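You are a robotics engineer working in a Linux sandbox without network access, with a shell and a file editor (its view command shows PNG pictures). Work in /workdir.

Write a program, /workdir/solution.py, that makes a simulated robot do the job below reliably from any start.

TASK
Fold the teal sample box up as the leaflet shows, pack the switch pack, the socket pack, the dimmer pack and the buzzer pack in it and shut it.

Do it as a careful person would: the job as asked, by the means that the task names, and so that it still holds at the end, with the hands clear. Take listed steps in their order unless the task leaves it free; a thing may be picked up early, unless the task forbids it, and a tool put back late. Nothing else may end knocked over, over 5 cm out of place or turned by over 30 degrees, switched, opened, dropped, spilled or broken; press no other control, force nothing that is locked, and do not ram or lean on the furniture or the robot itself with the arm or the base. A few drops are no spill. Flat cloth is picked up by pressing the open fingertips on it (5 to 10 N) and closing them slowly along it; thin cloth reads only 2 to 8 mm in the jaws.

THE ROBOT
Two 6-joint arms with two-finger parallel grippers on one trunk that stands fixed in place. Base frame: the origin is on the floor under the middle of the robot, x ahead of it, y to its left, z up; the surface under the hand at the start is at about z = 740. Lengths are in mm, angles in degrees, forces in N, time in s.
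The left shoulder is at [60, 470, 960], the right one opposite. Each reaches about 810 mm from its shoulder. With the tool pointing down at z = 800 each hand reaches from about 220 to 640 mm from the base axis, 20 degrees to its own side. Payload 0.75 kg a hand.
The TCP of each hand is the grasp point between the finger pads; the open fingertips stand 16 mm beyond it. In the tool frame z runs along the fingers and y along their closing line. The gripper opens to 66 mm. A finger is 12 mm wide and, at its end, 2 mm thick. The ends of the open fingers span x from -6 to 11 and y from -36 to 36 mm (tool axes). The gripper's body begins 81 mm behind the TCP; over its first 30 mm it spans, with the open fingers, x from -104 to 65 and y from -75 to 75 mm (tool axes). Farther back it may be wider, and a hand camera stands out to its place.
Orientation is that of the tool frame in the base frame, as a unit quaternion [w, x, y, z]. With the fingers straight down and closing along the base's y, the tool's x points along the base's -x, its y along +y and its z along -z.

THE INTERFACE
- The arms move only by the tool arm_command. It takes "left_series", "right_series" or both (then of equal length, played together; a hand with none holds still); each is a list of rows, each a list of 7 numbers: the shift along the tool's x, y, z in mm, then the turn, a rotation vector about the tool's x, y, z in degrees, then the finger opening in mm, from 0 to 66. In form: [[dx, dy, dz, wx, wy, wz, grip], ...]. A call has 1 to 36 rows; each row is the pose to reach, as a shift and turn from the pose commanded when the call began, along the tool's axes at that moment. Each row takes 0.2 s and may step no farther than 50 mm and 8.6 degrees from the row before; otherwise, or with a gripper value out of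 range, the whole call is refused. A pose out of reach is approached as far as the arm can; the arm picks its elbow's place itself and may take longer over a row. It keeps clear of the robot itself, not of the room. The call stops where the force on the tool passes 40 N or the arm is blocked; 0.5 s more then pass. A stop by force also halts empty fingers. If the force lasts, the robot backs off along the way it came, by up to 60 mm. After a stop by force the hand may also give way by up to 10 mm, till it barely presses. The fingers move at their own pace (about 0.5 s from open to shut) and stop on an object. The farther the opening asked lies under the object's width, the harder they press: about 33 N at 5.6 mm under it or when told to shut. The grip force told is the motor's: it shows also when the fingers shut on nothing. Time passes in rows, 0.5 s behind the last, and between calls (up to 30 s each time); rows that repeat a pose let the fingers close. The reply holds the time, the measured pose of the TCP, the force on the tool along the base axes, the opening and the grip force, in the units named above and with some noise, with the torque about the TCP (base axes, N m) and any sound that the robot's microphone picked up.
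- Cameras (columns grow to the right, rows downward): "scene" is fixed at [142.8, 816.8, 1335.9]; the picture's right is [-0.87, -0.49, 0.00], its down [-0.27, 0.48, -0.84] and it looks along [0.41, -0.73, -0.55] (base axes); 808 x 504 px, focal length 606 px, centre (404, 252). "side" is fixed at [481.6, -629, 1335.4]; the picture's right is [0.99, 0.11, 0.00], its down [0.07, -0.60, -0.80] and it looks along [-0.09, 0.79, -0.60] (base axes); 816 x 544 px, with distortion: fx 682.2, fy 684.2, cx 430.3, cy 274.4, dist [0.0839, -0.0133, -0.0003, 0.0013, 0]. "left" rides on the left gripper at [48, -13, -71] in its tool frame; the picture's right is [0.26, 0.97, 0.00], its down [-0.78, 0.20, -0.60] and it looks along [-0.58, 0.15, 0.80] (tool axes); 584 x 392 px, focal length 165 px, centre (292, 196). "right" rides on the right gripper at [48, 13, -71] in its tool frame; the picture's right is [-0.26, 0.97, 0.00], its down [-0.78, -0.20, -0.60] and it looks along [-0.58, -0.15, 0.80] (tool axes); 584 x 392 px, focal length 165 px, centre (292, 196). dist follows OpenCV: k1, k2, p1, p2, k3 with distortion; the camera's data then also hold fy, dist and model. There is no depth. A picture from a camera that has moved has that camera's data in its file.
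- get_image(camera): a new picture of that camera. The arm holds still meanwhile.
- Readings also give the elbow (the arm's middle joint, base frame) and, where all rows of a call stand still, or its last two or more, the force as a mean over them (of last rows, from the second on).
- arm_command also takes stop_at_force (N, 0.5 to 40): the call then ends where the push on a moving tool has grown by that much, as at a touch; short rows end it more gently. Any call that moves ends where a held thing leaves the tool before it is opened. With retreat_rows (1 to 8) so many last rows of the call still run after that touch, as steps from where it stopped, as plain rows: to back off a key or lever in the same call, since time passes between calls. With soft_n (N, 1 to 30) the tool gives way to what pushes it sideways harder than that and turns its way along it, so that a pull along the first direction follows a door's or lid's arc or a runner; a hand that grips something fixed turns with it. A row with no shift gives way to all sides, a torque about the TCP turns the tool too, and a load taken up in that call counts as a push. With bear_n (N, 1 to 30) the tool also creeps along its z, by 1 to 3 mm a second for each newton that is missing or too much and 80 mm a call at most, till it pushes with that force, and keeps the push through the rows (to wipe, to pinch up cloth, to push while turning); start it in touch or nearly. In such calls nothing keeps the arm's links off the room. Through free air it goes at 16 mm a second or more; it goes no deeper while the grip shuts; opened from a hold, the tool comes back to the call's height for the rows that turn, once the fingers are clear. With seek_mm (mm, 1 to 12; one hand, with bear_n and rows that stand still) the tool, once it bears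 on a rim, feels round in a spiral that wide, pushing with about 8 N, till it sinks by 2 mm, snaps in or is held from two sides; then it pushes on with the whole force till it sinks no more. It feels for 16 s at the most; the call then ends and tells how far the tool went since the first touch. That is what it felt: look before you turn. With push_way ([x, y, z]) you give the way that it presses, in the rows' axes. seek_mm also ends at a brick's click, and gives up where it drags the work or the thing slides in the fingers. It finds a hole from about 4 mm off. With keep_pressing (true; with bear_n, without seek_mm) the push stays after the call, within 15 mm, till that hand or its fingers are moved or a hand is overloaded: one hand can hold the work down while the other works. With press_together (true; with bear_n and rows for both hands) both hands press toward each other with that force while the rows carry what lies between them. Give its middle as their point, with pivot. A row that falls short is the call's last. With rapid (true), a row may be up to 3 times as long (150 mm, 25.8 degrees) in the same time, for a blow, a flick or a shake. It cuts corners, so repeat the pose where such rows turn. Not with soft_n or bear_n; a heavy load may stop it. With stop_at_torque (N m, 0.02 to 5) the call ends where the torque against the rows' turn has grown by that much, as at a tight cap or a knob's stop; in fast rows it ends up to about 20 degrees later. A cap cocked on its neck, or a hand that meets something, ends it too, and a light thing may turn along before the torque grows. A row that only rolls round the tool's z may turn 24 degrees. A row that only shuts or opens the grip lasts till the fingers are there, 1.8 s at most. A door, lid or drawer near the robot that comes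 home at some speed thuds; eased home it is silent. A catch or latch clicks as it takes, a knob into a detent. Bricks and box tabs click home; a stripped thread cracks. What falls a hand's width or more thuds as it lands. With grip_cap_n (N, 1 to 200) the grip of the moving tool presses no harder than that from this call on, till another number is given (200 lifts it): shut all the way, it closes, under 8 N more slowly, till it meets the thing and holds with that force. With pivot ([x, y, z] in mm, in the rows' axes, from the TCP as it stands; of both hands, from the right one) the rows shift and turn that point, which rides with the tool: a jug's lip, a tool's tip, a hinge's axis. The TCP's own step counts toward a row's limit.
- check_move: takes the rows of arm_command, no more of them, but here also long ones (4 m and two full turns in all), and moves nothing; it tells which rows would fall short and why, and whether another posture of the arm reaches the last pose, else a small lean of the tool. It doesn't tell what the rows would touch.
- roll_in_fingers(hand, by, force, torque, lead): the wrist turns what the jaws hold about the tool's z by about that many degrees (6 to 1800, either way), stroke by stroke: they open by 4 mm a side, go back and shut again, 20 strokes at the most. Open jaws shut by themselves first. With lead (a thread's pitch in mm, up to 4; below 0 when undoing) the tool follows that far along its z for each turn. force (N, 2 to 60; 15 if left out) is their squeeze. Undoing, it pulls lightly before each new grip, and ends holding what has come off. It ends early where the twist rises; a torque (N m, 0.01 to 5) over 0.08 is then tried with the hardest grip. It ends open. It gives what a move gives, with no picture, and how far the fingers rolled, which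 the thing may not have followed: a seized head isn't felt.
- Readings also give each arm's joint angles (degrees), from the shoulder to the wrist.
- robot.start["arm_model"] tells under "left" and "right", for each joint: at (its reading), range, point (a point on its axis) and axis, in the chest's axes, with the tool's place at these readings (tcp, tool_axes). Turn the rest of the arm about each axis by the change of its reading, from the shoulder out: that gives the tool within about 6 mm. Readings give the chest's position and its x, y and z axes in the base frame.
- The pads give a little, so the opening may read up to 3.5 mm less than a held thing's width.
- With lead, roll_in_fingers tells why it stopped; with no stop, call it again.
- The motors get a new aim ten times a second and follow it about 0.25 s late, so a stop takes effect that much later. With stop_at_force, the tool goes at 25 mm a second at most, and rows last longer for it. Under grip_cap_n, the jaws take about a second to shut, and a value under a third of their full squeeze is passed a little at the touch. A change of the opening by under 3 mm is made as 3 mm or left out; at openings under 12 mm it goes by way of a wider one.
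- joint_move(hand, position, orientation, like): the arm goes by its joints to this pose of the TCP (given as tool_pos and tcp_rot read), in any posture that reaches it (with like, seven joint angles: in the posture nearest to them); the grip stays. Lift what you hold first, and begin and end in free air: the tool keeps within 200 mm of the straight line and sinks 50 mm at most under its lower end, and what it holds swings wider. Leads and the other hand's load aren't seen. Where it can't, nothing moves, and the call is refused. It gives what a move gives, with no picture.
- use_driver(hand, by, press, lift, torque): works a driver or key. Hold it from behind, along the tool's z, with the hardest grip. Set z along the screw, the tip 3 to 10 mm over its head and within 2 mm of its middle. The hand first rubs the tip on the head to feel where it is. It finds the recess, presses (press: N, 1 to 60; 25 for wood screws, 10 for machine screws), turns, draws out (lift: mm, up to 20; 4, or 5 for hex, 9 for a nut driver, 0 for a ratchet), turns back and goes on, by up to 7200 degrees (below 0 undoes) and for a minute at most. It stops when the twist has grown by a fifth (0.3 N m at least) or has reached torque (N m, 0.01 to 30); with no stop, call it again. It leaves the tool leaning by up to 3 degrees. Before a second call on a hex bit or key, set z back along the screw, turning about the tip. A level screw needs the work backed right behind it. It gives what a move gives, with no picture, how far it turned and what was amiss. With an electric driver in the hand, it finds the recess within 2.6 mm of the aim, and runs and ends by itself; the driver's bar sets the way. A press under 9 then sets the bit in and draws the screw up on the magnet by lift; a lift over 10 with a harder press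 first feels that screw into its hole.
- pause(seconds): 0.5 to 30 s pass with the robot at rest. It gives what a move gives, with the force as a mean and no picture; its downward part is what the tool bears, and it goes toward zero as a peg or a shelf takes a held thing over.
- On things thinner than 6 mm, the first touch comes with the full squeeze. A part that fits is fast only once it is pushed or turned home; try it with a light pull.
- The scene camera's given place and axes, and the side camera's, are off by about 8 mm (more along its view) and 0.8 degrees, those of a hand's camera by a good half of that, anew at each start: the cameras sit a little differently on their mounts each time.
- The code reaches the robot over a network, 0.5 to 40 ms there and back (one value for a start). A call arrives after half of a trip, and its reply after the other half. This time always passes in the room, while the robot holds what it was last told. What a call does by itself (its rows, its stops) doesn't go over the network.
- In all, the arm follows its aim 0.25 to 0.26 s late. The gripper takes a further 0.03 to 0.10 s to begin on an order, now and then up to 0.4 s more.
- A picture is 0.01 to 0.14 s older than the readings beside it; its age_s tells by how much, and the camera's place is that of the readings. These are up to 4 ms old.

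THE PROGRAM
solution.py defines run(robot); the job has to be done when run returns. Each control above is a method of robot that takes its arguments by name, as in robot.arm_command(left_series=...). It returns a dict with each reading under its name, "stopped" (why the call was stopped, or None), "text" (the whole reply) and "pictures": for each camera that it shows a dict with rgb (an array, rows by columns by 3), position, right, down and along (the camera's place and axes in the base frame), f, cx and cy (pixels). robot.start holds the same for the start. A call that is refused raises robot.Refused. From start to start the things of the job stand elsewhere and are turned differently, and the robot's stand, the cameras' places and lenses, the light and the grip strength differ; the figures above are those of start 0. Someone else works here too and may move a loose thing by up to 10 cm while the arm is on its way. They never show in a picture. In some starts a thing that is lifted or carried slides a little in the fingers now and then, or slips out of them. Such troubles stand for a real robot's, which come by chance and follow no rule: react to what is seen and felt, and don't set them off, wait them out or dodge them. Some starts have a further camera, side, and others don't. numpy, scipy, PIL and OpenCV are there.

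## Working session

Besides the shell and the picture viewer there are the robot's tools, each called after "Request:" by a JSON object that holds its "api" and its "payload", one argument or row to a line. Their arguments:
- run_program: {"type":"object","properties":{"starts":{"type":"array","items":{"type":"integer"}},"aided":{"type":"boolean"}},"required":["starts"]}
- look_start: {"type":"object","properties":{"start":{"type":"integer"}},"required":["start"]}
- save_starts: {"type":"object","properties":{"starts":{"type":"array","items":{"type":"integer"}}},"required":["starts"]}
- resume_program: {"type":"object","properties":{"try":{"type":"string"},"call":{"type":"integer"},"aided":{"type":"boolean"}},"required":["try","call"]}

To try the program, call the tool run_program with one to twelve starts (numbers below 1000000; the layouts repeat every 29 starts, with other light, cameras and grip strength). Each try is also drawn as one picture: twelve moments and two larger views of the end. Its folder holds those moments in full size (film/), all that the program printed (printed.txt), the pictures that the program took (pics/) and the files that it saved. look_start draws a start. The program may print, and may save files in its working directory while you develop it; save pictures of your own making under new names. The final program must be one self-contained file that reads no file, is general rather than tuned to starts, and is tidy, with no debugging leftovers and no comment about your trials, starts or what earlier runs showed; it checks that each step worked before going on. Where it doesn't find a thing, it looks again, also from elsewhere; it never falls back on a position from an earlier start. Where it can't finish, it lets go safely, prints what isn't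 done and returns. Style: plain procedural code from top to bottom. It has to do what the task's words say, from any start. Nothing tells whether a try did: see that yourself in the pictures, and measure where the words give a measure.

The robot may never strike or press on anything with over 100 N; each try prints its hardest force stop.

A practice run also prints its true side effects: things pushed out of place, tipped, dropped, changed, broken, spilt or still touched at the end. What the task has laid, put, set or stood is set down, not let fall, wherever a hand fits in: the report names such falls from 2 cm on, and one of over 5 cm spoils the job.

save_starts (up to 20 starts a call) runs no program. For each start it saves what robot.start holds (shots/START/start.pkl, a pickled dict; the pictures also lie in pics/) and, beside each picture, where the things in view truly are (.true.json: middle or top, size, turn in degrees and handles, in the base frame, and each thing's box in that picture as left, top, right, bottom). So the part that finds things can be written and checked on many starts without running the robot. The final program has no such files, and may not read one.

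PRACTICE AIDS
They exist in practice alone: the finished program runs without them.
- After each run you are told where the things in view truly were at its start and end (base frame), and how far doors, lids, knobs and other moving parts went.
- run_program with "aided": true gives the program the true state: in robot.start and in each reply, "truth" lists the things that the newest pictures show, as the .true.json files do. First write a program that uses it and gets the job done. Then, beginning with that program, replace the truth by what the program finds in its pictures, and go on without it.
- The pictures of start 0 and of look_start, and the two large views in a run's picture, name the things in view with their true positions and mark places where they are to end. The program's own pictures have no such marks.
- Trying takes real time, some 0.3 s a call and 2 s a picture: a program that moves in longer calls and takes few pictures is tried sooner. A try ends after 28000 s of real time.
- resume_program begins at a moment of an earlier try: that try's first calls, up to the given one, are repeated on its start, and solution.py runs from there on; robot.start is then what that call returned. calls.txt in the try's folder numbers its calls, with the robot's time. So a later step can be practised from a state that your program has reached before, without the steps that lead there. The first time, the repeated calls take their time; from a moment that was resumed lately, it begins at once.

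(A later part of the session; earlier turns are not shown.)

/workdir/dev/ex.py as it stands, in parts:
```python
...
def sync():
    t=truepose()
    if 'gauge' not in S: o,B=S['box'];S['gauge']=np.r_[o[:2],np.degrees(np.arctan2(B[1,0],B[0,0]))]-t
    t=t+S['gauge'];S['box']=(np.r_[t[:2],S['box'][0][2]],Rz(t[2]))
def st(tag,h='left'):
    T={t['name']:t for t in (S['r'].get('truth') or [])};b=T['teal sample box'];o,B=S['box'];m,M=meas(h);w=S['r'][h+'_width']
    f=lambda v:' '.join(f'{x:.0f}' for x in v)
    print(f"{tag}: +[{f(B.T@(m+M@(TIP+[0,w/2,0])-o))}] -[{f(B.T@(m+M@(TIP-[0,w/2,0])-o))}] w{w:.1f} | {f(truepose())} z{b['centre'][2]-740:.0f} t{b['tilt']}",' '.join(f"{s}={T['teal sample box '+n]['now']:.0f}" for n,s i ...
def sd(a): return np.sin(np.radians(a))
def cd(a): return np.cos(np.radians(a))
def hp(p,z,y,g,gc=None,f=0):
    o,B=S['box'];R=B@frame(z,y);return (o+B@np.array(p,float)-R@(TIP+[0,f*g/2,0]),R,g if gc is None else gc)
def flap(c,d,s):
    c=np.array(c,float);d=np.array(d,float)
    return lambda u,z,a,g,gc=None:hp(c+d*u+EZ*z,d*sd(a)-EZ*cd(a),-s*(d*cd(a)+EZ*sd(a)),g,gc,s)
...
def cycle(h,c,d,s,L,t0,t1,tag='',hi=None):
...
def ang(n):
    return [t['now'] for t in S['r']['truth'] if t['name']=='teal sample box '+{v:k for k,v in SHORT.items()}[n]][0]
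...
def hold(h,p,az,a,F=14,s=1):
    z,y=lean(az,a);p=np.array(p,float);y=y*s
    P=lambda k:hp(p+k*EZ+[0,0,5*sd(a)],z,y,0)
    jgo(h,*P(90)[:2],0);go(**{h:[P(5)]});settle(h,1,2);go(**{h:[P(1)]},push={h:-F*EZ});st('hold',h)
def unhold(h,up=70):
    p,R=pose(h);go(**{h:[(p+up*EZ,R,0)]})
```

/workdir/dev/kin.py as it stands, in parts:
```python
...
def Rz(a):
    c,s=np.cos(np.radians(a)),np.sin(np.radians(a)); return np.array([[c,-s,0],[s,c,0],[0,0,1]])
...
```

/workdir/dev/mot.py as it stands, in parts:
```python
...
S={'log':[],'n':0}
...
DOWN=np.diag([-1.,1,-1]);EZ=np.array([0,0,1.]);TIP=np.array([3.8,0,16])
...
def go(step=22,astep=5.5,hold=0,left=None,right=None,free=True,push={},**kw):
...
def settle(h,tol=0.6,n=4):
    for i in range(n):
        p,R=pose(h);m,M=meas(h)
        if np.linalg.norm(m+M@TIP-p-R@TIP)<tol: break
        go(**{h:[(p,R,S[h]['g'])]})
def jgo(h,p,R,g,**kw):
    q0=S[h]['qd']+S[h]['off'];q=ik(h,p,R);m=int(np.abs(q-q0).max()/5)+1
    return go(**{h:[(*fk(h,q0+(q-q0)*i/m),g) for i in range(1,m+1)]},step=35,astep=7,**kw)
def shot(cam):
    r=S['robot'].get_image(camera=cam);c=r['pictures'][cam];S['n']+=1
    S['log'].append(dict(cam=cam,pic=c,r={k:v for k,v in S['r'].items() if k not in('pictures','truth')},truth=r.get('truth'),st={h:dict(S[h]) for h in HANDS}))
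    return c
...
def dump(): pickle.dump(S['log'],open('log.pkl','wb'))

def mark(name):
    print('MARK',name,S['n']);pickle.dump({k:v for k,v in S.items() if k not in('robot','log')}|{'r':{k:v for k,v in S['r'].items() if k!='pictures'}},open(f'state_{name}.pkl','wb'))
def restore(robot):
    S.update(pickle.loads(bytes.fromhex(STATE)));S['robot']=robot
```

```bash
cd /workdir/dev; cat kin.py mot.py
```

```text
import numpy as np
from scipy.spatial.transform import Rotation as Rot
def q2R(q): return Rot.from_quat([q[1],q[2],q[3],q[0]]).as_matrix()
def rv(v): return Rot.from_rotvec(np.radians(v)).as_matrix()
def lg(R): return np.degrees(Rot.from_matrix(R).as_rotvec())
def Rx(a):
    c,s=np.cos(np.radians(a)),np.sin(np.radians(a)); return np.array([[1,0,0],[0,c,-s],[0,s,c]])
def Ry(a):
    c,s=np.cos(np.radians(a)),np.sin(np.radians(a)); return np.array([[c,0,s],[0,1,0],[-s,0,c]])
def Rz(a):
    c,s=np.cos(np.radians(a)),np.sin(np.radians(a)); return np.array([[c,-s,0],[s,c,0],[0,0,1]])
SGN={'left':1,'right':-1}
UP,OFF,FORE,HAND=300.0,59.55,300.0,199.7
QLO=np.array([-175,-104,2,-175,-105,-175.]);QHI=np.array([175,70,178,175,126,175.])
TOOL=Ry(90)
def fk(h,q,full=False):
    s=SGN[h];sh=np.array([60,470.*s,960])
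    R=Rz(-s*q[0])@Ry(q[1]);e=sh+R@[OFF,0,UP]
    R=R@Ry(q[2]-90);w=e+R@[FORE,0,0]
    R=R@Rx(-s*q[3])@Ry(q[4])@Rx(-s*q[5])
    p=w+R@[HAND,0,0]
    if full: return p,R@TOOL,e,w
    return p,R@TOOL
def ik(h,p,R,like=None):
    s=SGN[h];d=p-R[:,2]*HAND-np.array([60,470.*s,960])
    az=np.degrees(np.arctan2(d[1],d[0]));r=np.hypot(d[0],d[1]);L=np.hypot(UP,OFF);D=np.hypot(r,d[2])
    c=(L*L+D*D-FORE*FORE)/(2*L*D)
    if abs(c)>1: return None
    el=np.degrees(np.arctan2(d[2],r)+np.arccos(c))
    q1=90-el-np.degrees(np.arctan2(OFF,UP))
    fp=-np.degrees(np.arctan2(d[2]-L*np.sin(np.radians(el)),r-L*np.cos(np.radians(el))))
    M=(Rz(az)@Ry(fp)).T@R@TOOL.T
    b=np.degrees(np.arccos(np.clip(M[0,0],-1,1)));a=np.degrees(np.arctan2(M[1,0],-M[2,0]));g=np.degrees(np.arctan2(M[0,1],M[0,2]))
    q=np.array([-s*az,q1,fp-q1+90,-s*a,b,-s*g])
    if like is not None:
        q2=q.copy();q2[3]=(q[3]+360)%360-180;q2[4]=-b;q2[5]=(q[5]+360)%360-180
        if np.abs(q2-like).sum()<np.abs(q-like).sum(): q=q2
    return q
def q6(r,h): return np.delete(np.array(r[h+'_joint angles'],float),2)
import time, pickle
S={'log':[],'n':0}
HANDS=('left','right')
ELO=np.array([-.17,.1,-.1,-.17,-.27,-.22]);EHI=np.array([.17,2.1,.8,.17,.27,.22])
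KQ=np.radians([200,220,220,60,100,20])
DOWN=np.diag([-1.,1,-1]);EZ=np.array([0,0,1.]);TIP=np.array([3.8,0,16])
def unit(v):
    v=np.asarray(v,float);return v/np.linalg.norm(v)
def frame(z,y):
    z=unit(z);y=unit(np.asarray(y,float)-z*np.dot(y,z));return np.column_stack([np.cross(y,z),y,z])
def jac(h,q,at=np.zeros(3)):
    p,R=fk(h,q);J=np.zeros((6,6));t=p+R@at
    for j in range(6):
        d=q.copy();d[j]+=0.01;p1,R1=fk(h,d);J[:3,j]=(p1+R1@at-t)/.01;J[3:,j]=lg(R1@R.T)/.01
    return J
def qread(r,h):
    q=q6(r,h);p,R=fk(h,q);J=jac(h,q);w=np.array([1/.12]*3+[1/.06]*3);A=J*w[:,None]
    e=np.r_[np.array(r[h+'_tool_pos'])-p,lg(q2R(r[h+'_tcp_rot'])@R.T)]*w
    return q+np.linalg.solve(A.T@A+np.eye(6)/.035**2,A.T@e)
def init(robot):
    S['robot']=robot;r=robot.start;S['r']=r
    for h in HANDS:
        q=qread(r,h);S[h]=dict(qc=q-(ELO+EHI)/2,q=q,qm=q.copy(),qd=q.copy(),g=r[h+'_width'],off=np.zeros(6))
BODY=np.array([[0,y,-90,23] for y in (-60,-30,0,30,60)]+[[50,0,-84,24],[-90,0,-120,34],[-55,0,-125,27],[-10,0,-120,33],[0,0,-160,37],[0,0,-200,35]],float)
FING=np.array([[3,2,8,7],[1,7,-12,13],[0,13,-34,20],[0,17,-58,26]],float)
def spheres(h,q,g):
    p,R,e,w=fk(h,q,True);f=FING+[0,g/2,0,0];T=np.vstack([f,f*[1,-1,1,1],BODY])
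    return np.vstack([np.c_[p+T[:,:3]@R.T,T[:,3]],[[*(w+(e-w)*t),31] for t in (.15,.3,.45,.6,.8,1)]])
def gaps(a,b):
    hh=(np.linalg.norm(a[:,None,:3]-b[None,:,:3],axis=2)-a[:,None,3]-b[None,:,3]).min()
    return hh,(np.hypot(np.maximum(a[:,0]-200,0),np.maximum(a[:,2]-835,0))-a[:,3]).min()
def pose(h): return fk(h,S[h]['qd']+S[h]['off'])
def meas(h): return fk(h,S[h]['qm']+S[h]['off'])
def path(h,wps,step,astep):
    p,R=pose(h);out=[]
    for p1,R1,g1 in wps:
        p1=np.array(p1,float);w=lg(R.T@R1)
        n=max(1,int(np.ceil(max(np.linalg.norm(p1-p)/step,np.linalg.norm(w)/astep)-1e-6)))
        out+=[(p+(p1-p)*i/n,R@rv(w*i/n),g1) for i in range(1,n+1)]
        p,R=p1,R1
    return out
def go(step=22,astep=5.5,hold=0,left=None,right=None,free=True,push={},**kw):
    P={h:path(h,w,step,astep) for h,w in (('left',left),('right',right)) if w}
    n=max(len(v) for v in P.values())+hold
    for h in P: P[h]+=[P[h][-1]]*(n-len(P[h]))
    for k in range(0,n,30):
        a={};end={}
        for h in P:
            c=S[h];p0,R0=fk(h,c['qc']);q=c['q'].copy();e=np.clip(q-c['qc']+c.get('f',0),ELO,EHI);rows=[]
            for p,R,g in P[h][k:k+30]:
                qd=ik(h,p,R,q+c['off'])
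                if qd is None: raise RuntimeError(f'{h} cannot reach {np.round(p)}')
                ot=HANDS[h=='left'];gp=gaps(spheres(h,qd,min(g,66)),spheres(ot,S[ot]['qd']+S[ot]['off'],S[ot]['g']))
                if (len(P)==1 and gp[0]<0) or gp[1]<0 or (qd<QLO).any() or (qd>QHI).any(): raise RuntimeError(f'{h} at {np.round(p)} gaps {np.round(gp)} q {np.round(qd)}')
                qd=qd-c['off'];e=np.clip(e-12*(qd-q)*(EHI-ELO),ELO,EHI);q=qd;f=np.zeros(6)
                if h in push:
                    f=jac(h,q,TIP)[:3].T@np.array(push[h],float)*(0.0573/KQ)
                    e=np.clip(e-4*f*(EHI-ELO),ELO,EHI)
                pc,Rc=fk(h,qd-e+f);rows.append([float(x) for x in (*(R0.T@(pc-p0)),*lg(R0.T@Rc),g)])
            a[h+'_series']=rows;end[h]=(q,q-e+f,g,e,f)
        A={x:np.vstack([[0]*6+[v[0][6]],v]) for x,v in a.items()}
        m=np.ceil(np.max([np.maximum(np.linalg.norm(np.diff(v[:,:3],axis=0),axis=1)/46,np.linalg.norm(np.diff(v[:,3:6],axis=0),axis=1)/8.2) for v in A.values()],0)+1e-9).astype(int)
        a={x:[(v[i]+(v[i+1]-v[i])*j/m[i]).tolist() for i in range(len(m)) for j in range(1,m[i]+1)] for x,v in A.items()}
        r=S['robot'].arm_command(**a,**kw);S['r']=r;S['n']+=1
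        for h in HANDS:
            c=S[h];q=qread(r,h);
            if h in P and not r['stopped'] and np.abs(q-end[h][0]).max()>4: print('SHORT',h,np.round(q-end[h][0],1),r['text'][-200:])
            moved=np.abs(q-c['qm'])>0.2;c['qm']=q
            if r['stopped'] and (h in P or 'measured one' in r['stopped']):
                c.update(q=q,qd=q.copy(),qc=q-(0 if 'measured one' in r['stopped'] else (ELO+EHI)/2),f=0)
            elif h in P:
                qd,qc,g,e,f=end[h];fr=free and h not in push
                if fr:
                    at=((e<=ELO+1e-6)|(e>=EHI-1e-6))&moved
                    qc=np.where(at,qc+0.7*np.clip(q-qd,-.5,.5),q-np.clip(q-qc,ELO,EHI))
                c.update(q=q.copy() if fr else qd.copy(),qd=qd,qc=qc,g=g,f=f)
        if r['stopped']: print('STOP',r['stopped'][:110]);break
    return r
def settle(h,tol=0.6,n=4):
    for i in range(n):
        p,R=pose(h);m,M=meas(h)
        if np.linalg.norm(m+M@TIP-p-R@TIP)<tol: break
        go(**{h:[(p,R,S[h]['g'])]})
def jgo(h,p,R,g,**kw):
    q0=S[h]['qd']+S[h]['off'];q=ik(h,p,R);m=int(np.abs(q-q0).max()/5)+1
    return go(**{h:[(*fk(h,q0+(q-q0)*i/m),g) for i in range(1,m+1)]},step=35,astep=7,**kw)
def shot(cam):
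    r=S['robot'].get_image(camera=cam);c=r['pictures'][cam];S['n']+=1
    S['log'].append(dict(cam=cam,pic=c,r={k:v for k,v in S['r'].items() if k not in('pictures','truth')},truth=r.get('truth'),st={h:dict(S[h]) for h in HANDS}))
    return c
SHORT={'left side':'LS','right side':'RS','left front ear':'LF','right front ear':'RF','left back ear':'LB','right back ear':'RB','front wall':'FW','wall top':'WT','inner wall':'IW','back wall':'BW','lid':'LID','left lid wing':'LW','right lid wing':'RW','lid flap':'FL'}
def tr(tag='',show=True):
    T={t['name']:t for t in (S['r'].get('truth') or [])}
    b=T.get('teal sample box')
    if show: print(tag,'TRUE',(b['centre'],b['yaw'],b['tilt']) if b else None,' '.join(f"{s}={T['teal sample box '+n]['now']:.0f}" for n,s in SHORT.items() if 'teal sample box '+n in T and abs(T['teal sample box '+n]['now'])>=0.5))
    return T
def rep(h,tag='',at=TIP):
    r=S['r'];p,R=pose(h);m,M=meas(h);o,B=S['box']
    print(tag,h[0],'tip',np.round(B.T@(m+M@at-o),1),'err',np.round(B.T@(m+M@at-p-R@at),1),'F',np.round(B.T@r[h+'_ft_force']),'w',r[h+'_width'],*[l for l in r['text'].split('\n') if any(w in l for w in ('click','thud','sound','heard'))])
def dump(): pickle.dump(S['log'],open('log.pkl','wb'))

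def mark(name):
    print('MARK',name,S['n']);pickle.dump({k:v for k,v in S.items() if k not in('robot','log')}|{'r':{k:v for k,v in S['r'].items() if k!='pictures'}},open(f'state_{name}.pkl','wb'))
def restore(robot):
    S.update(pickle.loads(bytes.fromhex(STATE)));S['robot']=robot
```

```bash
cd /workdir/dev; cat cal.py ex.py e1.py mk.sh dry.py
```

```text
import cv2
from scipy.ndimage import map_coordinates
from scipy.optimize import least_squares
HALF=[[0,-175],[29,-175],[30,-178],[61,-178],[62,-175],[78.5,-175],[81.5,-126],[81.5,-119],[85,-119],[88.5,-126.5],[122.3,-126.5],[132.3,-106.3],[132.3,-66],[134.2,-66],[134.2,66],[132.3,66],[132.3,102.8],[122.3,123],[87.5,123],[84,119],[80,119],[79.7,124.9],[88.2,127.1],[95.8,132],[103.2,139.5],[112.4,153],[121.7,171.2],[121.7,224.1],[79.9,240.7],[80,248],[74.7,248.2],[63.1,289],[0,289]]
RC=np.array([[.2563,.9666,0],[-.7759,.2057,-.5964],[-.5765,.1528,.8027]]).T
def mount(rgb,h):
    o=corners(rgb,h);m=0
    for k,ref in ((0,[8.9,0,16]),(1,[-1.3,0,16])):
        r=[RC@np.r_[(o[j][k]-[291.5,195.5])/164.8,1] for j in range(2)];x=np.linalg.lstsq(np.c_[-r[0],r[1]],[0,66.5,0],rcond=None)[0];m=m+(np.array(ref)-(r[0]*x[0]+r[1]*x[1])/2)*(.65,.35)[k]
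    R=Rot.from_matrix(RC).as_matrix()
    if h=='right': m=m*[1,-1,1];R=np.diag([1,-1,1])@R@np.diag([-1,1,1])
    return m,R
def outline(H):
    H=np.array(H,float);return np.vstack([H,H[-2:0:-1]*[-1,1]])
def samples(poly,step=5):
    P=[];Tn=[];I=[]
    for i,(a,b) in enumerate(zip(poly,np.roll(poly,-1,0))):
        L=np.linalg.norm(b-a)
        if L<8: continue
        n=int((L-4)/step)+1
        for t in (np.arange(n)+.5)/n: s=(2+t*(L-4))/L;P.append(a+(b-a)*s);Tn.append((b-a)/L);I.append((i,s))
    return np.array(P),np.array(Tn),np.array(I)
def teal(rgb):
    f=cv2.GaussianBlur(rgb.astype(np.float32),(0,0),0.7);return (f[...,1]+f[...,2])/2-f[...,0]-np.maximum(0,f[...,2]-f[...,1]-15)*1.5,f.max(2)
def pr(R,t,P,c):
    X=(P-t)@R;z=np.where(X[:,2]>5,X[:,2],np.nan);return np.stack([c['cx']-.5+c['f']*X[:,0]/z,c['cy']-.5+c['f']*X[:,1]/z],1)
def track(c,R,t,poly,z=3.0,ranges=(30,20,10,5,3,3)):
    L,V=teal(c['rgb']);P2,T2,I=samples(poly);P=np.c_[P2,np.full(len(P2),z)];Tn=np.c_[T2,np.zeros(len(P2))];N3=np.cross(Tn,[0,0,1.])
    for rg in ranges:
        u=pr(R,t,P,c);d=pr(R,t,P+Tn*.5,c)-u;n=np.stack([d[:,1],-d[:,0]],1);n/=np.linalg.norm(n,axis=1)[:,None];n*=np.sign(((pr(R,t,P+N3*.5,c)-u)*n).sum(1))[:,None]
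        ok=np.isfinite(n).all(1)&(u[:,0]>5)&(u[:,0]<578)&(u[:,1]>5)&(u[:,1]<386)
        s=np.arange(-rg-4,rg+4.01,.5);pts=u[ok,None]+n[ok,None]*s[:,None]
        l=map_coordinates(L,[pts[...,1],pts[...,0]],order=1,mode='nearest');v=map_coordinates(V,[pts[...,1],pts[...,0]],order=1,mode='nearest')
        g=l[:,6:-10]-l[:,10:-6];good=(l[:,:-16]>25)&(l[:,16:]<0.4*l[:,:-16])&(v[:,16:]>0.35*v[:,:-16]);g=np.where(good,g,0)
        k=np.clip(g.argmax(1),1,g.shape[1]-2);ii=np.arange(len(k));a,b,e=g[ii,k-1],g[ii,k],g[ii,k+1];f=(a>0)&(b>8)&(e>0)&(b>=a)&(b>=e)
        off=s[8:-8][k]+.25*(a-e)/np.where(f,a-2*b+e-1e-6,1)
        idx=np.flatnonzero(ok)[f];tg=u[idx]+n[idx]*off[f,None];nn=n[idx]
        if len(idx)<20: return None
        for it in range(4):
            r=((pr(R,t,P[idx],c)-tg)*nn).sum(1);J=np.zeros((len(r),6))
            for j in range(6):
                dx=np.zeros(6);dx[j]=.01;J[:,j]=(((pr(rv(dx[3:])@R,t+dx[:3],P[idx],c)-tg)*nn).sum(1)-r)/.01
            w=1/(1+(r/(rg/6))**2);H=J.T@(J*w[:,None])+np.eye(6)*.01;dx=-np.linalg.solve(H,J.T@(w*r));R=rv(dx[3:])@R;t=t+dx[:3]
    return dict(R=R,t=t,P=P[idx],tg=tg,n=nn,r=r,I=I[idx],cov=np.linalg.inv(H),N3=N3[idx])
def fit_line(g,a,b,rg):
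    d=(b-a)/np.linalg.norm(b-a);n=np.array([d[1],-d[0]]);t=np.linspace(0,1,max(6,int(np.linalg.norm(b-a))))[:,None];s=np.arange(-rg-1,rg+1.01,.25)
    p=(a+(b-a)*t)[:,None]+n*s[:,None];v=map_coordinates(g,[p[...,1],p[...,0]],order=1);gr=v[:,8:]-v[:,:-8];k=np.clip(gr.argmax(1),1,gr.shape[1]-2);i=np.arange(len(k))
    A,Bq,C=gr[i,k-1],gr[i,k],gr[i,k+1];off=s[4:-4][k]+np.clip(.125*(A-C)/(A-2*Bq+C-1e-6),-.25,.25);w=np.clip(Bq,0,40)
    X=np.c_[np.ones(len(t)),t];co=np.array([np.median(off),0])
    for it in range(6): ww=w/(1+((off-X@co)/.4)**2)+1e-6;co=np.linalg.solve(X.T@(X*ww[:,None]),X.T@(ww*off))
    return a+n*co[0],b+n*(co[0]+co[1])
def cross(l,m):
    H=lambda p:np.r_[p,1];x=np.cross(np.cross(H(l[0]),H(l[1])),np.cross(H(m[0]),H(m[1])));return x[:2]/x[2]
def corners(rgb,h):
    if h=='right': rgb=rgb[:,::-1]
    v=cv2.GaussianBlur(rgb.max(2).astype(np.float32),(0,0),.7);out=[]
    for A0,B,C,D in (((236,152),(0,11),(-28,72),(-70,9)),((346,180),(-6,12),(2,62),(55,31))):
        A0=np.array(A0,float);B,C,D=(np.array(x,float) for x in (B,C,D));segs=[(D,0*D),(0*B,B),(B,C)] if A0[0]<292 else [(C,B),(B,0*B),(0*D,D)]
        P=[];N=[]
        for a,b in segs:
            d=(b-a)/np.linalg.norm(b-a);L=min(np.linalg.norm(b-a),35)
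            for t in np.linspace(1,L-1,12): P.append((a+d*t) if np.linalg.norm(a)<np.linalg.norm(b) else b-d*t);N.append([d[1],-d[0]])
        P=np.array(P);N=np.array(N);G=np.mgrid[-26:27,-26:27].reshape(2,-1).T+A0;S_=lambda q:np.log(map_coordinates(v,[q[...,1],q[...,0]],order=1)+15)
        sc=np.clip(S_(G[:,None]+P+2.5*N)-S_(G[:,None]+P-2.5*N),-.2,.5).mean(1);A=G[sc.argmax()]
        ls=[]
        for a,b in segs:
            l=(A+a+(b-a)*.08,A+a+(b-a)*.92) if np.linalg.norm(b-a)>20 else (A+a+(b-a)*.2,A+a+(b-a)*.8)
            for rg in (6 if np.linalg.norm(b-a)>20 else 3,2): l=fit_line(v,*l,rg)
            ls.append(l)
        if A0[0]>292: ls=ls[::-1]
        out.append((cross(ls[0],ls[1]),cross(ls[1],ls[2]),cross(ls[0],ls[2]),ls,sc.max()))
    return out

def campose(h,q=None):
    c=S[h];p,R=fk(h,(c['qm'] if q is None else q)+c['off']);return R@c['Rm'],p+R@c['m']
def calib_shot(h):
    c=shot(h);o,B=S['box'];R,t=campose(h)
    k=track(c,B.T@R,B.T@(t-o),outline(HALF),ranges=(24,16,10,5,3,3))
    if k is None or len(k['r'])<60 or np.median(np.abs(k['r']))>.25: print('calib miss',h);return
    S['obs'].append((h,S[h]['qm'].copy(),k['t'],k['R'],np.linalg.cholesky(np.linalg.inv(k['cov']*.3**2+np.diag([.25,.25,.25,.05,.05,.05])**2)).T,S['bi']))
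    calib_solve()
def calib_solve():
    def res(x):
        out=[]
        for h,q,t,R,L,bi in S['obs']:
            a=x[:12] if h=='left' else x[12:24];b=x[25+3*bi:28+3*bi];B=Rz(b[2]);p,Rt=fk(h,q+a[:6])
            out.append(L@np.r_[B.T@(p+Rt@(S[h]['m0']+a[9:12])-[b[0],b[1],740+x[24]])-t,lg(B.T@Rt@rv(a[6:9])@S[h]['Rm0']@R.T)])
        sd=[.7,.7,.7,2.5,2.5,2.5,.45,.45,.45,.4,.3,.5]
        return np.r_[np.concatenate(out),x[:24]/np.tile(sd,2),x[24]/.5,(x[25:]-S['x'][25:])/30]
    f=least_squares(res,S['x'],loss='soft_l1',f_scale=2,max_nfev=12);x=S['x']=f.x
    for h,a in (('left',x[:12]),('right',x[12:24])): S[h].update(off=a[:6].copy(),Rm=rv(a[6:9])@S[h]['Rm0'],m=S[h]['m0']+a[9:12])
    S['box']=(np.array([x[-3],x[-2],740+x[24]]),Rz(x[-1]));S['cres']=f.fun[:6*len(S['obs'])].reshape(-1,6)
def calibrate(robot,b):
    for h in HANDS:
        m,R=mount(robot.start['pictures'][h]['rgb'],h);S[h].update(m=m,m0=m,Rm=R,Rm0=R)
    S.update(obs=[],bi=0,x=np.r_[np.zeros(25),b],box=(np.array([b[0],b[1],740.]),Rz(b[2])))
    for h in HANDS: calib_shot(h)
    for h in HANDS:
        s=SGN[h];go(**{HANDS[s>0]:[([330,-s*300,950],DOWN,66)]})
        for (x,y,z),a,t,roll in (((400,200,870),0,0,0),((430,120,830),.7,.4,-70),((380,60,820),.7,-.5,30),((380,260,830),-.2,.4,70),((440,200,820),.2,-.5,-30),((370,60,840),.2,.2,100)):
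            p=np.array([x,y if s>0 else 60-y*.45,z],float);rad=unit([p[0]-60,p[1]-s*470,0]);tan=np.cross(EZ,rad)
            R=frame(-EZ+rad*(a+.3*(s<0))+tan*t*s,tan)@Rz(roll*s);jgo(h,p,R,66,hold=1);calib_shot(h)
        go(**{h:[(pose(h)[0]+[0,0,60],pose(h)[1],66)]});jgo(h,np.array([330,s*300,950.]),DOWN,66)
    print('cal',np.round(S['x'],2).tolist(),np.round(np.abs(S['cres']).max(1),1))
def save_state(): print('STATE',repr(pickle.dumps({k:S[k] for k in ('left','right','box')}).hex()))
def truepose():
    T={t['name'].replace('teal sample box','').strip():t for t in (S['r'].get('truth') or [])}
    c=np.array(T['']['centre'][:2]);num=0j
    for n,a in (('lid',1j),('back wall',1j),('front wall',-1j),('inner wall',-1j),('left side',-1),('right side',1)):
        if n in T: v=np.array(T[n]['centre'][:2])-c;v=complex(*v)/a;num+=v*abs(v)*np.sign((v*np.exp(-1j*np.radians(T['']['yaw']))).real)
    return np.r_[c,np.degrees(np.angle(num))]
def sync():
    t=truepose()
    if 'gauge' not in S: o,B=S['box'];S['gauge']=np.r_[o[:2],np.degrees(np.arctan2(B[1,0],B[0,0]))]-t
    t=t+S['gauge'];S['box']=(np.r_[t[:2],S['box'][0][2]],Rz(t[2]))
def st(tag,h='left'):
    T={t['name']:t for t in (S['r'].get('truth') or [])};b=T['teal sample box'];o,B=S['box'];m,M=meas(h);w=S['r'][h+'_width']
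    f=lambda v:' '.join(f'{x:.0f}' for x in v)
    print(f"{tag}: +[{f(B.T@(m+M@(TIP+[0,w/2,0])-o))}] -[{f(B.T@(m+M@(TIP-[0,w/2,0])-o))}] w{w:.1f} | {f(truepose())} z{b['centre'][2]-740:.0f} t{b['tilt']}",' '.join(f"{s}={T['teal sample box '+n]['now']:.0f}" for n,s in SHORT.items() if 'teal sample box '+n in T and abs(T['teal sample box '+n]['now'])>=0.5),*[l for l in S['r']['text'].split('\n') if any(w in l for w in ('click','thud','sound','heard'))])
def sd(a): return np.sin(np.radians(a))
def cd(a): return np.cos(np.radians(a))
def hp(p,z,y,g,gc=None,f=0):
    o,B=S['box'];R=B@frame(z,y);return (o+B@np.array(p,float)-R@(TIP+[0,f*g/2,0]),R,g if gc is None else gc)
def flap(c,d,s):
    c=np.array(c,float);d=np.array(d,float)
    return lambda u,z,a,g,gc=None:hp(c+d*u+EZ*z,d*sd(a)-EZ*cd(a),-s*(d*cd(a)+EZ*sd(a)),g,gc,s)
def fold_path(L,t0,t1):
    ua=max(L*cd(t0)+sd(t0)*(1.5-.114*L)-(63.2 if t0<12 else 61),-L-4);a=-2.1 if t0<8 else 0;r=np.linspace(1,L,50);out=[];t=t0
    while True:
        X=r*cd(t)+1.5*sd(t)-ua;Z=r*sd(t)-1.5*cd(t)-1.5+(t<12)*.5
        if not out: e0=max(0,Z[-1]*cd(a)-X[-1]*sd(a))
        elif t-a<60: a=np.degrees(np.arctan2(Z[-1],X[-1])-np.arcsin(e0/np.hypot(X[-1],Z[-1])))
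        else: a+=np.clip(min(40,np.degrees(np.arctan2(Z[33],X[33])))-a,-2,1)
        e=Z*cd(a)-X*sd(a);g=(X*cd(a)+Z*sd(a)-.114*e)[e>=min(0,e.max())].max()-1
        out.append((t,a,g))
        if t>=t1 or a>41: return ua,out
        t+=1
def cycle(h,c,d,s,L,t0,t1,tag='',hi=None):
    ua,path=fold_path(L,t0,t1);P=flap(c,d,s);D=S['box'][1]@np.array(d,float);_,a0,g=path[0];big=path[-1][0]>95
    go(**{h:([P(ua,hi,a0,66)] if hi else [])+[P(ua,7,a0,66)]},grip_cap_n=14 if big else 8);settle(h,.8,2)
    go(**{h:[P(ua-.5,4,a0,66)]},push={h:-10*EZ})
    go(**{h:[P(ua,4,a0,g,g-5)]},push={h:-10*EZ-2*D},hold=2);st(tag+f' close {g:.0f}',h)
    way=path[:0:-4][::-1];t,a,g=way[-1]
    go(**{h:[P(ua,4,a,g,max(0,g-4)) for t,a,g in way]},push={h:-(16 if big else 11)*EZ-3*D});st(tag+f' up {t:.0f} {g:.0f}',h)
    back=[w for w in way[::-2] if w[0]>.55*t+3];t,a,g=back[-1];g1=min(66,g+10)
    go(**{h:[P(ua,4,a,g) for t,a,g in back]},push={h:-8*EZ})
    go(**{h:[P(ua,8,a,g,min(66,g+2)),P(ua,9,a,g1),P(ua-10*sd(a),9+10*cd(a),a,g1),P(ua,L*sd(t)+12,0,66)]});st(tag+' rest',h)
def relook(h,tag=''):
    c=shot(h);o,B=S['box'];R,t=campose(h);k=track(c,B.T@R,B.T@(t-o),outline(HALF),ranges=(16,10,5,3,3))
    M=R@k['R'].T;B1=Rz(np.degrees(np.arctan2(M[1,0],M[0,0])));o1=t-B1@k['t']
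    print(tag,'look',np.round(B.T@(o1-o),1),np.round(lg(B.T@M),2),len(k['r']))
    S['box']=(np.r_[o1[:2],o[2]],B1)
def ang(n):
    return [t['now'] for t in S['r']['truth'] if t['name']=='teal sample box '+{v:k for k,v in SHORT.items()}[n]][0]
def lean(az,a):
    d=np.array([cd(az),sd(az),0]);return -d*sd(a)-EZ*cd(a),np.cross(EZ,d)
def hold(h,p,az,a,F=14,s=1):
    z,y=lean(az,a);p=np.array(p,float);y=y*s
    P=lambda k:hp(p+k*EZ+[0,0,5*sd(a)],z,y,0)
    jgo(h,*P(90)[:2],0);go(**{h:[P(5)]});settle(h,1,2);go(**{h:[P(1)]},push={h:-F*EZ});st('hold',h)
def unhold(h,up=70):
    p,R=pose(h);go(**{h:[(p+up*EZ,R,0)]})
def run(robot):
    restore(robot)
    try:
        h='left';c,d,s,L=[84,15,0],[1,0,0],-1,50.2;sync();P=flap(c,d,s)
        unhold('right');jgo('right',np.array([330,-300,950.]),DOWN,66)
        go(left=[P(-13,80,0,66)]);sync()
        for k,t1 in enumerate((60,90,122,136)):
            cycle(h,c,d,s,L,max(0,ang('RS')),t1);sync();mark(f'r{k}')
        shot('left');shot('side')
    finally: dump()
#!/bin/bash
# usage: mk.sh [-s run name] files...
cd /workdir/dev
if [ "$1" = "-s" ]; then
python3 -c "
import glob,pickle
f=glob.glob('/workdir/runs/$2*/state_$3.pkl')[0];b=open(f,'rb').read();print('STATE=%r'%b.hex())
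import sys;print('resume',f.split('/')[-2],pickle.loads(b)['n'],file=sys.stderr)" > ../solution.py; shift 3
else : > ../solution.py; fi
cat "$@" >> ../solution.py
# dry run of solution.py against a perfect robot (kinematics only); usage: dry.py  (needs embedded STATE)
import runpy,numpy as np,copy,os
os.chdir('/tmp');G=runpy.run_path('/workdir/solution.py');g=G['run'].__globals__
class Rb:
    def arm_command(s,**a):
        S=g['S'];r=dict(S['r']);r['stopped']=None;r['text']=''
        for h in ('left','right'):
            if h+'_series' in a:
                rows=np.array(a[h+'_series']);d=np.diff(np.vstack([np.zeros(7),rows]),axis=0)
                if np.linalg.norm(d[:,:3],axis=1).max()>50: print('long row')
                p0,R0=g['fk'](h,S[h]['qc']);w=rows[-1];q=g['ik'](h,p0+R0@w[:3],R0@g['rv'](w[3:6]),S[h]['qc'])+(g['ELO']+g['EHI'])/2;p,R=g['fk'](h,q)
                x=g['Rot'].from_matrix(R).as_quat();r.update({h+'_tool_pos':list(p),h+'_tcp_rot':[x[3],*x[:3]],h+'_joint angles':list(np.insert(q,2,0)),h+'_width':w[6]})
        return r
    def pause(s,**a): return g['S']['r']
g["ang"]=lambda n,it=iter([0,28,46,68]*5):next(it)
for n in ('shot','relook','mark','dump','st','sync'): g[n]=lambda *a,**k:None
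G['run'](Rb());print('dry ok')
```

Request:
{"api": "resume_program", "payload": {
  "try": "025_start16",
  "call": 86,
  "aided": true
}}

```text
start 16: the program crashed; ended at 174 s after 2 calls; force stops 2, the hardest at 40 N; side effects: none; picture: runs/026_start16/film.png
truly, at the start (base frame, mm): teal sample box middle [423.0, 178.0, 741.0], turned 14.0 degrees; switch pack middle [312.0, -122.0, 755.0], turned -141.0 degrees; teal sample box inside top [422.0, 179.0, 743.0], turned 14.0 degrees; socket pack middle [529.0, -322.0, 755.0], turned -31.0 degrees; dimmer pack middle [405.0, -119.0, 755.0], turned 99.0 degrees; buzzer pack middle [434.0, -339.0, 755.0], turned 89.0 degrees; teal sample box left front ear middle [340.0, 59.0, 741.0], turned to -0.0 degrees (shut 90.0, open 0.0); teal sample box left side middle [317.0, 151.0, 741.0], turned to -0.0 degrees (shut 90.0, open 0.0); teal sample box front wall middle [446.0, 86.0, 741.0], turned to -0.0 degrees (shut 90.0, open 0.0); teal sample box left back ear middle [294.0, 242.0, 741.0], turned to 0.0 degrees (shut 90.0, open 0.0); teal sample box wall top middle [453.0, 59.0, 741.0], turned to -0.0 degrees (shut 90.0, open 0.0); teal sample box inner wall middle [460.0, 32.0, 741.0], turned to -0.0 degrees (shut 90.0, open 0.0); teal sample box back wall middle [399.0, 269.0, 741.0], turned to -0.0 degrees (shut 90.0, open 0.0); teal sample box left lid wing middle [282.0, 334.0, 741.0], turned to 0.0 degrees (shut 90.0, open 0.0); teal sample box right front ear middle [552.0, 113.0, 741.0], turned to -0.0 degrees (shut 90.0, open 0.0); teal sample box right side middle [528.0, 205.0, 741.0], turned to -0.0 degrees (shut 90.0, open 0.0)
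truly, at the end (base frame, mm): teal sample box middle [461.0, 203.0, 742.0], turned 16.0 degrees; switch pack middle [312.0, -122.0, 755.0], turned -141.0 degrees; teal sample box inside top [461.0, 205.0, 743.0], turned 16.0 degrees; socket pack middle [529.0, -322.0, 755.0], turned -31.0 degrees; dimmer pack middle [405.0, -119.0, 755.0], turned 99.0 degrees; buzzer pack middle [434.0, -339.0, 755.0], turned 89.0 degrees; teal sample box left side middle [376.0, 179.0, 766.0], turned to 81.0 degrees (shut 90.0, open 0.0); teal sample box left back ear middle [348.0, 268.0, 766.0], turned to -6.4 degrees (shut 90.0, open 0.0); teal sample box left front ear middle [399.0, 87.0, 766.0], turned to -6.4 degrees (shut 90.0, open 0.0); teal sample box back wall middle [435.0, 294.0, 742.0], turned to 0.0 degrees (shut 90.0, open 0.0); teal sample box front wall middle [487.0, 112.0, 742.0], turned to -0.0 degrees (shut 90.0, open 0.0); teal sample box left lid wing middle [316.0, 355.0, 742.0], turned to 0.2 degrees (shut 90.0, open 0.0); teal sample box wall top middle [495.0, 85.0, 742.0], turned to 0.2 degrees (shut 90.0, open 0.0); teal sample box lid middle [411.0, 379.0, 741.0], turned to 0.0 degrees (shut 90.0, open 0.0); teal sample box inner wall middle [502.0, 58.0, 742.0], turned to 0.0 degrees (shut 90.0, open 0.0); teal sample box right side middle [566.0, 233.0, 742.0], turned to 0.8 degrees (shut 90.0, open 0.0)
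truly, parts that move: teal sample box left front ear turns from 90 (shut) to 0 (open) degrees: -0 at the start, -21.9 to -0 on the way, -6.4 at the end; teal sample box left side turns from 90 (shut) to 0 (open) degrees: -0 at the start, -0 to 146.1 on the way, 81 at the end; teal sample box front wall turns from 90 (shut) to 0 (open) degrees: -0 at the start, -0 to 0.9 on the way, -0 at the end; teal sample box left back ear turns from 90 (shut) to 0 (open) degrees: 0 at the start, -22.2 to 0.2 on the way, -6.4 at the end; teal sample box wall top turns from 90 (shut) to 0 (open) degrees: -0 at the start, -0 to 0.2 on the way, 0.2 at the end; teal sample box inner wall turns from 90 (shut) to 0 (open) degrees: -0 at the start, -0 to -0 on the way, 0 at the end; teal sample box back wall turns from 90 (shut) to 0 (open) degrees: -0 at the start, -0.8 to 0.1 on the way, 0 at the end; teal sample box left lid wing turns from 90 (shut) to 0 (open) degrees: 0 at the start, 0 to 0.2 on the way, 0.2 at the end
Traceback (most recent call last):
  File "solution.py", line 313, in run
    go(left=[P(-13,80,0,66)]);sync()
    ~~^^^^^^^^^^^^^^^^^^^^^^^
  File "solution.py", line 94, in go
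    if (len(P)==1 and gp[0]<0) or gp[1]<0 or (qd<QLO).any() or (qd>QHI).any(): raise RuntimeError(f'{h} at {np.round(p)} gaps {np.round(gp)} q {np.round(qd)}')
                                                                               ^^^^^^^^^^^^^^^^^^^^^^^^^^^^^^^^^^^^^^^^^^^^^^^^^^^^^^^^^^^^^^^^^^^^^^^^^^^^^^^^
RuntimeError: left at [398. 212. 827.] gaps [379. 138.] q [ 37.  26. 101.  -0.  54. 176.]
```

```bash
cd /workdir/dev; cat > e1.py <<'E'
def run(robot):
    restore(robot)
    try:
        h='left';c,d,s,L=[84,15,0],[1,0,0],1,50.2;sync();P=flap(c,d,s)
        unhold('right');jgo('right',np.array([330,-300,950.]),DOWN,66)
        jgo(h,*P(-13,90,0,66));sync()
        for k,t1 in enumerate((60,90,122,136)):
            cycle(h,c,d,s,L,max(0,ang('RS')),t1);sync();mark(f'r{k}')
        shot('left');shot('side')
    finally: dump()
E
./mk.sh -s 025 $(ls ../runs/025_start16/ | grep state_ | head -1 | sed 's/state_//;s/.pkl//') kin.py mot.py cal.py ex.py e1.py; ls ../runs/025_start16/ ; python3 dry.py 2>&1 | tail -3
```

```text
calls.txt
film
film.png
log.pkl
pics
printed.txt
solution.py
state_LS.pkl
    if (len(P)==1 and gp[0]<0) or gp[1]<0 or (qd<QLO).any() or (qd>QHI).any(): raise RuntimeError(f'{h} at {np.round(p)} gaps {np.round(gp)} q {np.round(qd)}')
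                                                                               ^^^^^^^^^^^^^^^^^^^^^^^^^^^^^^^^^^^^^^^^^^^^^^^^^^^^^^^^^^^^^^^^^^^^^^^^^^^^^^^^
RuntimeError: left at [528. 244. 772.] gaps [417. 211.] q [ 35.  39.  96. -47.  33. 178.]resume 025_start16 86
```

```bash
cd /workdir/dev; sed -i "s/\[1,0,0\],1,50.2/[1,0,0],-1,50.2/" e1.py; ./mk.sh -s 025 LS kin.py mot.py cal.py ex.py e1.py;  python3 dry.py 2>&1 | tail -3
```

```text
dry okresume 025_start16 86
```

Request:
{"api": "resume_program", "payload": {
  "try": "025_start16",
  "call": 86,
  "aided": true
}}

```text
start 16: the program ran to its end; ended at 231 s after 35 calls; force stops 0; side effects: none; picture: runs/027_start16/film.png
truly, at the start (base frame, mm): teal sample box middle [423.0, 178.0, 741.0], turned 14.0 degrees; switch pack middle [312.0, -122.0, 755.0], turned -141.0 degrees; teal sample box inside top [422.0, 179.0, 743.0], turned 14.0 degrees; socket pack middle [529.0, -322.0, 755.0], turned -31.0 degrees; dimmer pack middle [405.0, -119.0, 755.0], turned 99.0 degrees; buzzer pack middle [434.0, -339.0, 755.0], turned 89.0 degrees; teal sample box left front ear middle [340.0, 59.0, 741.0], turned to -0.0 degrees (shut 90.0, open 0.0); teal sample box left side middle [317.0, 151.0, 741.0], turned to -0.0 degrees (shut 90.0, open 0.0); teal sample box front wall middle [446.0, 86.0, 741.0], turned to -0.0 degrees (shut 90.0, open 0.0); teal sample box left back ear middle [294.0, 242.0, 741.0], turned to 0.0 degrees (shut 90.0, open 0.0); teal sample box wall top middle [453.0, 59.0, 741.0], turned to -0.0 degrees (shut 90.0, open 0.0); teal sample box inner wall middle [460.0, 32.0, 741.0], turned to -0.0 degrees (shut 90.0, open 0.0); teal sample box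 back wall middle [399.0, 269.0, 741.0], turned to -0.0 degrees (shut 90.0, open 0.0); teal sample box left lid wing middle [282.0, 334.0, 741.0], turned to 0.0 degrees (shut 90.0, open 0.0); teal sample box right front ear middle [552.0, 113.0, 741.0], turned to -0.0 degrees (shut 90.0, open 0.0); teal sample box right side middle [528.0, 205.0, 741.0], turned to -0.0 degrees (shut 90.0, open 0.0)
truly, at the end (base frame, mm): teal sample box middle [451.0, 203.0, 742.0], turned 16.0 degrees; switch pack middle [312.0, -122.0, 755.0], turned -141.0 degrees; teal sample box inside top [450.0, 205.0, 743.0], turned 16.0 degrees; socket pack middle [529.0, -322.0, 755.0], turned -31.0 degrees; dimmer pack middle [405.0, -119.0, 755.0], turned 99.0 degrees; buzzer pack middle [434.0, -339.0, 755.0], turned 89.0 degrees; teal sample box right side middle [537.0, 228.0, 766.0], turned to 75.2 degrees (shut 90.0, open 0.0); teal sample box right back ear middle [513.0, 319.0, 765.0], turned to -3.1 degrees (shut 90.0, open 0.0); teal sample box right front ear middle [565.0, 137.0, 765.0], turned to -3.1 degrees (shut 90.0, open 0.0); teal sample box back wall middle [425.0, 294.0, 742.0], turned to -0.0 degrees (shut 90.0, open 0.0); teal sample box front wall middle [476.0, 113.0, 742.0], turned to 0.1 degrees (shut 90.0, open 0.0); teal sample box left side middle [366.0, 179.0, 766.0], turned to 80.7 degrees (shut 90.0, open 0.0); teal sample box wall top middle [484.0, 85.0, 742.0], turned to 0.2 degrees (shut 90.0, open 0.0); teal sample box left back ear middle [337.0, 268.0, 766.0], turned to -6.4 degrees (shut 90.0, open 0.0); teal sample box right lid wing middle [494.0, 409.0, 742.0], turned to 0.3 degrees (shut 90.0, open 0.0); teal sample box inner wall middle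 [492.0, 59.0, 742.0], turned to -0.0 degrees (shut 90.0, open 0.0)
truly, parts that move: teal sample box left front ear turns from 90 (shut) to 0 (open) degrees: -0 at the start, -6.4 to -0 on the way, -6.4 at the end; teal sample box left side turns from 90 (shut) to 0 (open) degrees: -0 at the start, -0 to 81 on the way, 80.7 at the end; teal sample box front wall turns from 90 (shut) to 0 (open) degrees: -0 at the start, -0 to 0.1 on the way, 0.1 at the end; teal sample box left back ear turns from 90 (shut) to 0 (open) degrees: 0 at the start, -6.4 to 0 on the way, -6.4 at the end; teal sample box wall top turns from 90 (shut) to 0 (open) degrees: -0 at the start, -0 to 0.2 on the way, 0.2 at the end; teal sample box inner wall turns from 90 (shut) to 0 (open) degrees: -0 at the start, -0 to -0 on the way, -0 at the end; teal sample box back wall turns from 90 (shut) to 0 (open) degrees: -0 at the start, -0 to -0 on the way, -0 at the end; teal sample box left lid wing turns from 90 (shut) to 0 (open) degrees: 0 at the start, 0 to 0.2 on the way, 0.2 at the end
 close 62: +[134 16 1] -[69 16 3] w65.2 | 461 203 16 z1 t0 LS=81 RF=1
 up 55 57: +[114 15 42] -[71 15 5] w56.2 | 460 203 16 z1 t0 LS=81 RS=54 RF=1 LB=-6
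 rest: +[137 16 43] -[71 15 43] w65.9 | 460 203 16 z2 t0 LS=81 RS=23 RF=1
MARK r0 98
 close 60: +[129 15 3] -[66 15 4] w62.6 | 460 203 16 z1 t0 LS=81 RS=24 RF=1
 up 78 49: +[104 15 36] -[68 14 5] w47.5 | 460 203 16 z1 t0 LS=81 RS=82 RF=1 LB=-6
 rest: +[133 16 49] -[67 16 49] w65.9 | 457 203 16 z2 t0 LS=81 RS=39 RF=1
MARK r1 104
 close 60: +[113 15 3] -[58 15 4] w55.4 | 457 203 16 z1 t0 LS=81 RS=51 RF=1
 up 122 22: +[72 15 16] -[58 15 5] w18.0 | 457 203 16 z1 t0 LS=81 RS=136 LF=-6 RF=-2 LB=-6 RB=-2
 rest: +[126 16 62] -[60 16 62] w65.9 | 455 204 16 z2 t0 LS=81 RS=69 RF=-1 LB=-6 RB=-1
MARK r2 112
 close 60: +[92 17 3] -[37 17 4] w55.4 | 455 204 16 z1 t0 LS=81 RS=78 RF=-1 LB=-6 RB=-1
 up 137 31: +[60 17 23] -[38 17 5] w28.4 | 455 204 16 z1 t0 LS=81 RS=143 LF=-6 RF=-16 LB=-6 RB=-16
 rest: +[103 17 61] -[37 16 61] w65.9 | 451 203 16 z2 t0 LS=81 RS=75 RF=-3 LB=-6 RB=-3
MARK r3 119
```

```bash
cd /workdir/dev
cat >> ex.py <<'E'
def ear(h,sx,sy,tmax=160,z=28,r=32):
    def P(t,dz=0,out=0,sq=0):
        hu=np.interp(t,[0,50,90],[96,87,84]);u=hu-r*sd(t)+1.5*cd(t)+np.interp(t,[80,100],[8,2])+out;v=66+r*cd(t)+1.5*sd(t)+12
        g=min(45,np.interp(t,[90,120,135,160],[110,92,88,85.5])-u) if t>90 else 45
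        return hp([sx*u,sy*v,z+dz],-EZ,[-1,0,0],g,g-sq,sx)
    go(**{h:[P(0,45,14),P(0,0,14)]},grip_cap_n=25)
    go(**{h:[P(t) for t in range(0,91,10)]});st('  90',h)
    go(**{h:[P(t) for t in range(100,136,7)]});st(' 135',h)
    go(**{h:[P(t,sq=2) for t in np.linspace(135,tmax,5)[1:]]},hold=1);st(' max',h)
    go(**{h:[P(t) for t in range(145,64,-10)]+[P(65,45)]});st('rest',h)
E
cat > e1.py <<'E'
def run(robot):
    restore(robot)
    try:
        h='left';sync()
        jgo(h,*hp([100,110,90],-EZ,[-1,0,0],45))
        hold('right',[50,-160,3],-115,40,s=-1)
        for sx,sy in ((1,1),(-1,1),(-1,-1)):
            ear(h,sx,sy);sync()
        go(left=[hp([0,0,90],-EZ,[-1,0,0],45)])
        unhold('right');hold('right',[-30,-160,3],-115,40,s=-1)
        ear(h,1,-1);sync();mark('ears')
        shot('left');shot('side')
    finally: dump()
E
./mk.sh -s 027 r3 kin.py mot.py cal.py ex.py e1.py;  python3 dry.py 2>&1 | tail -1
```

```text
TypeError: unsupported operand type(s) for -: 'NoneType' and 'float'resume 027_start16 119
```

```bash
cd /workdir/dev; python3 dry.py 2>&1 | grep -A1 'solution.py' | tail -8; sed -i "s/\[50,-160,3\],-115,40/[50,-160,3],-135,46/; s/\[-30,-160,3\],-115,40/[-30,-160,3],-135,40/" e1.py; ./mk.sh -s 027 r3 kin.py mot.py cal.py ex.py e1.py;  python3 dry.py 2>&1 | tail -1
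```

```text
  File "/workdir/solution.py", line 323, in run
    hold('right',[50,-160,3],-115,40,s=-1)
--
  File "/workdir/solution.py", line 305, in hold
    jgo(h,*P(90)[:2],0);go(**{h:[P(5)]});settle(h,1,2);go(**{h:[P(1)]},push={h:-F*EZ});st('hold',h)
--
  File "/workdir/solution.py", line 125, in jgo
    q0=S[h]['qd']+S[h]['off'];q=ik(h,p,R);m=int(np.abs(q-q0).max()/5)+1
RuntimeError: left cannot reach [580. 153. 832.]resume 027_start16 119
```

```bash
cd /workdir/dev; cat >> ex.py <<'E'
def shift(h,sx,to):
    P=lambda z,g:hp([sx*(86 if g else 84),0,z],-EZ,[-1,0,0],g)
    jgo(h,*P(80,40));go(**{h:[P(18,40)]},grip_cap_n=20);settle(h,1,2);go(**{h:[P(18,0)]},hold=5);st('pinch',h)
    S['box']=(np.r_[to[:2],S['box'][0][2]],Rz(to[2]));go(**{h:[P(18,0)]},step=14,astep=4);go(**{h:[P(18,40),P(80,40)]});st('moved',h)
E
cat > e1.py <<'E'
def run(robot):
    restore(robot)
    try:
        h='left';sync()
        shift(h,-1,[385,150,12]);sync();mark('moved')
        jgo(h,*hp([100,110,90],-EZ,[-1,0,0],45))
        hold('right',[50,-160,3],-115,36,s=-1)
        for sx,sy in ((1,1),(-1,1),(-1,-1)):
            ear(h,sx,sy);sync()
        go(left=[hp([0,0,90],-EZ,[-1,0,0],45)])
        unhold('right');hold('right',[-30,-160,3],-115,36,s=-1)
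        ear(h,1,-1);sync();mark('ears')
        shot('left');shot('side')
    finally: dump()
E
./mk.sh -s 027 r3 kin.py mot.py cal.py ex.py e1.py;  python3 dry.py 2>&1 | tail -1
```

```text
RuntimeError: left at [222. 232. 828.] gaps [239.  -8.] q [ 56.   6. 133.  -0.  42. 158.]resume 027_start16 119
```

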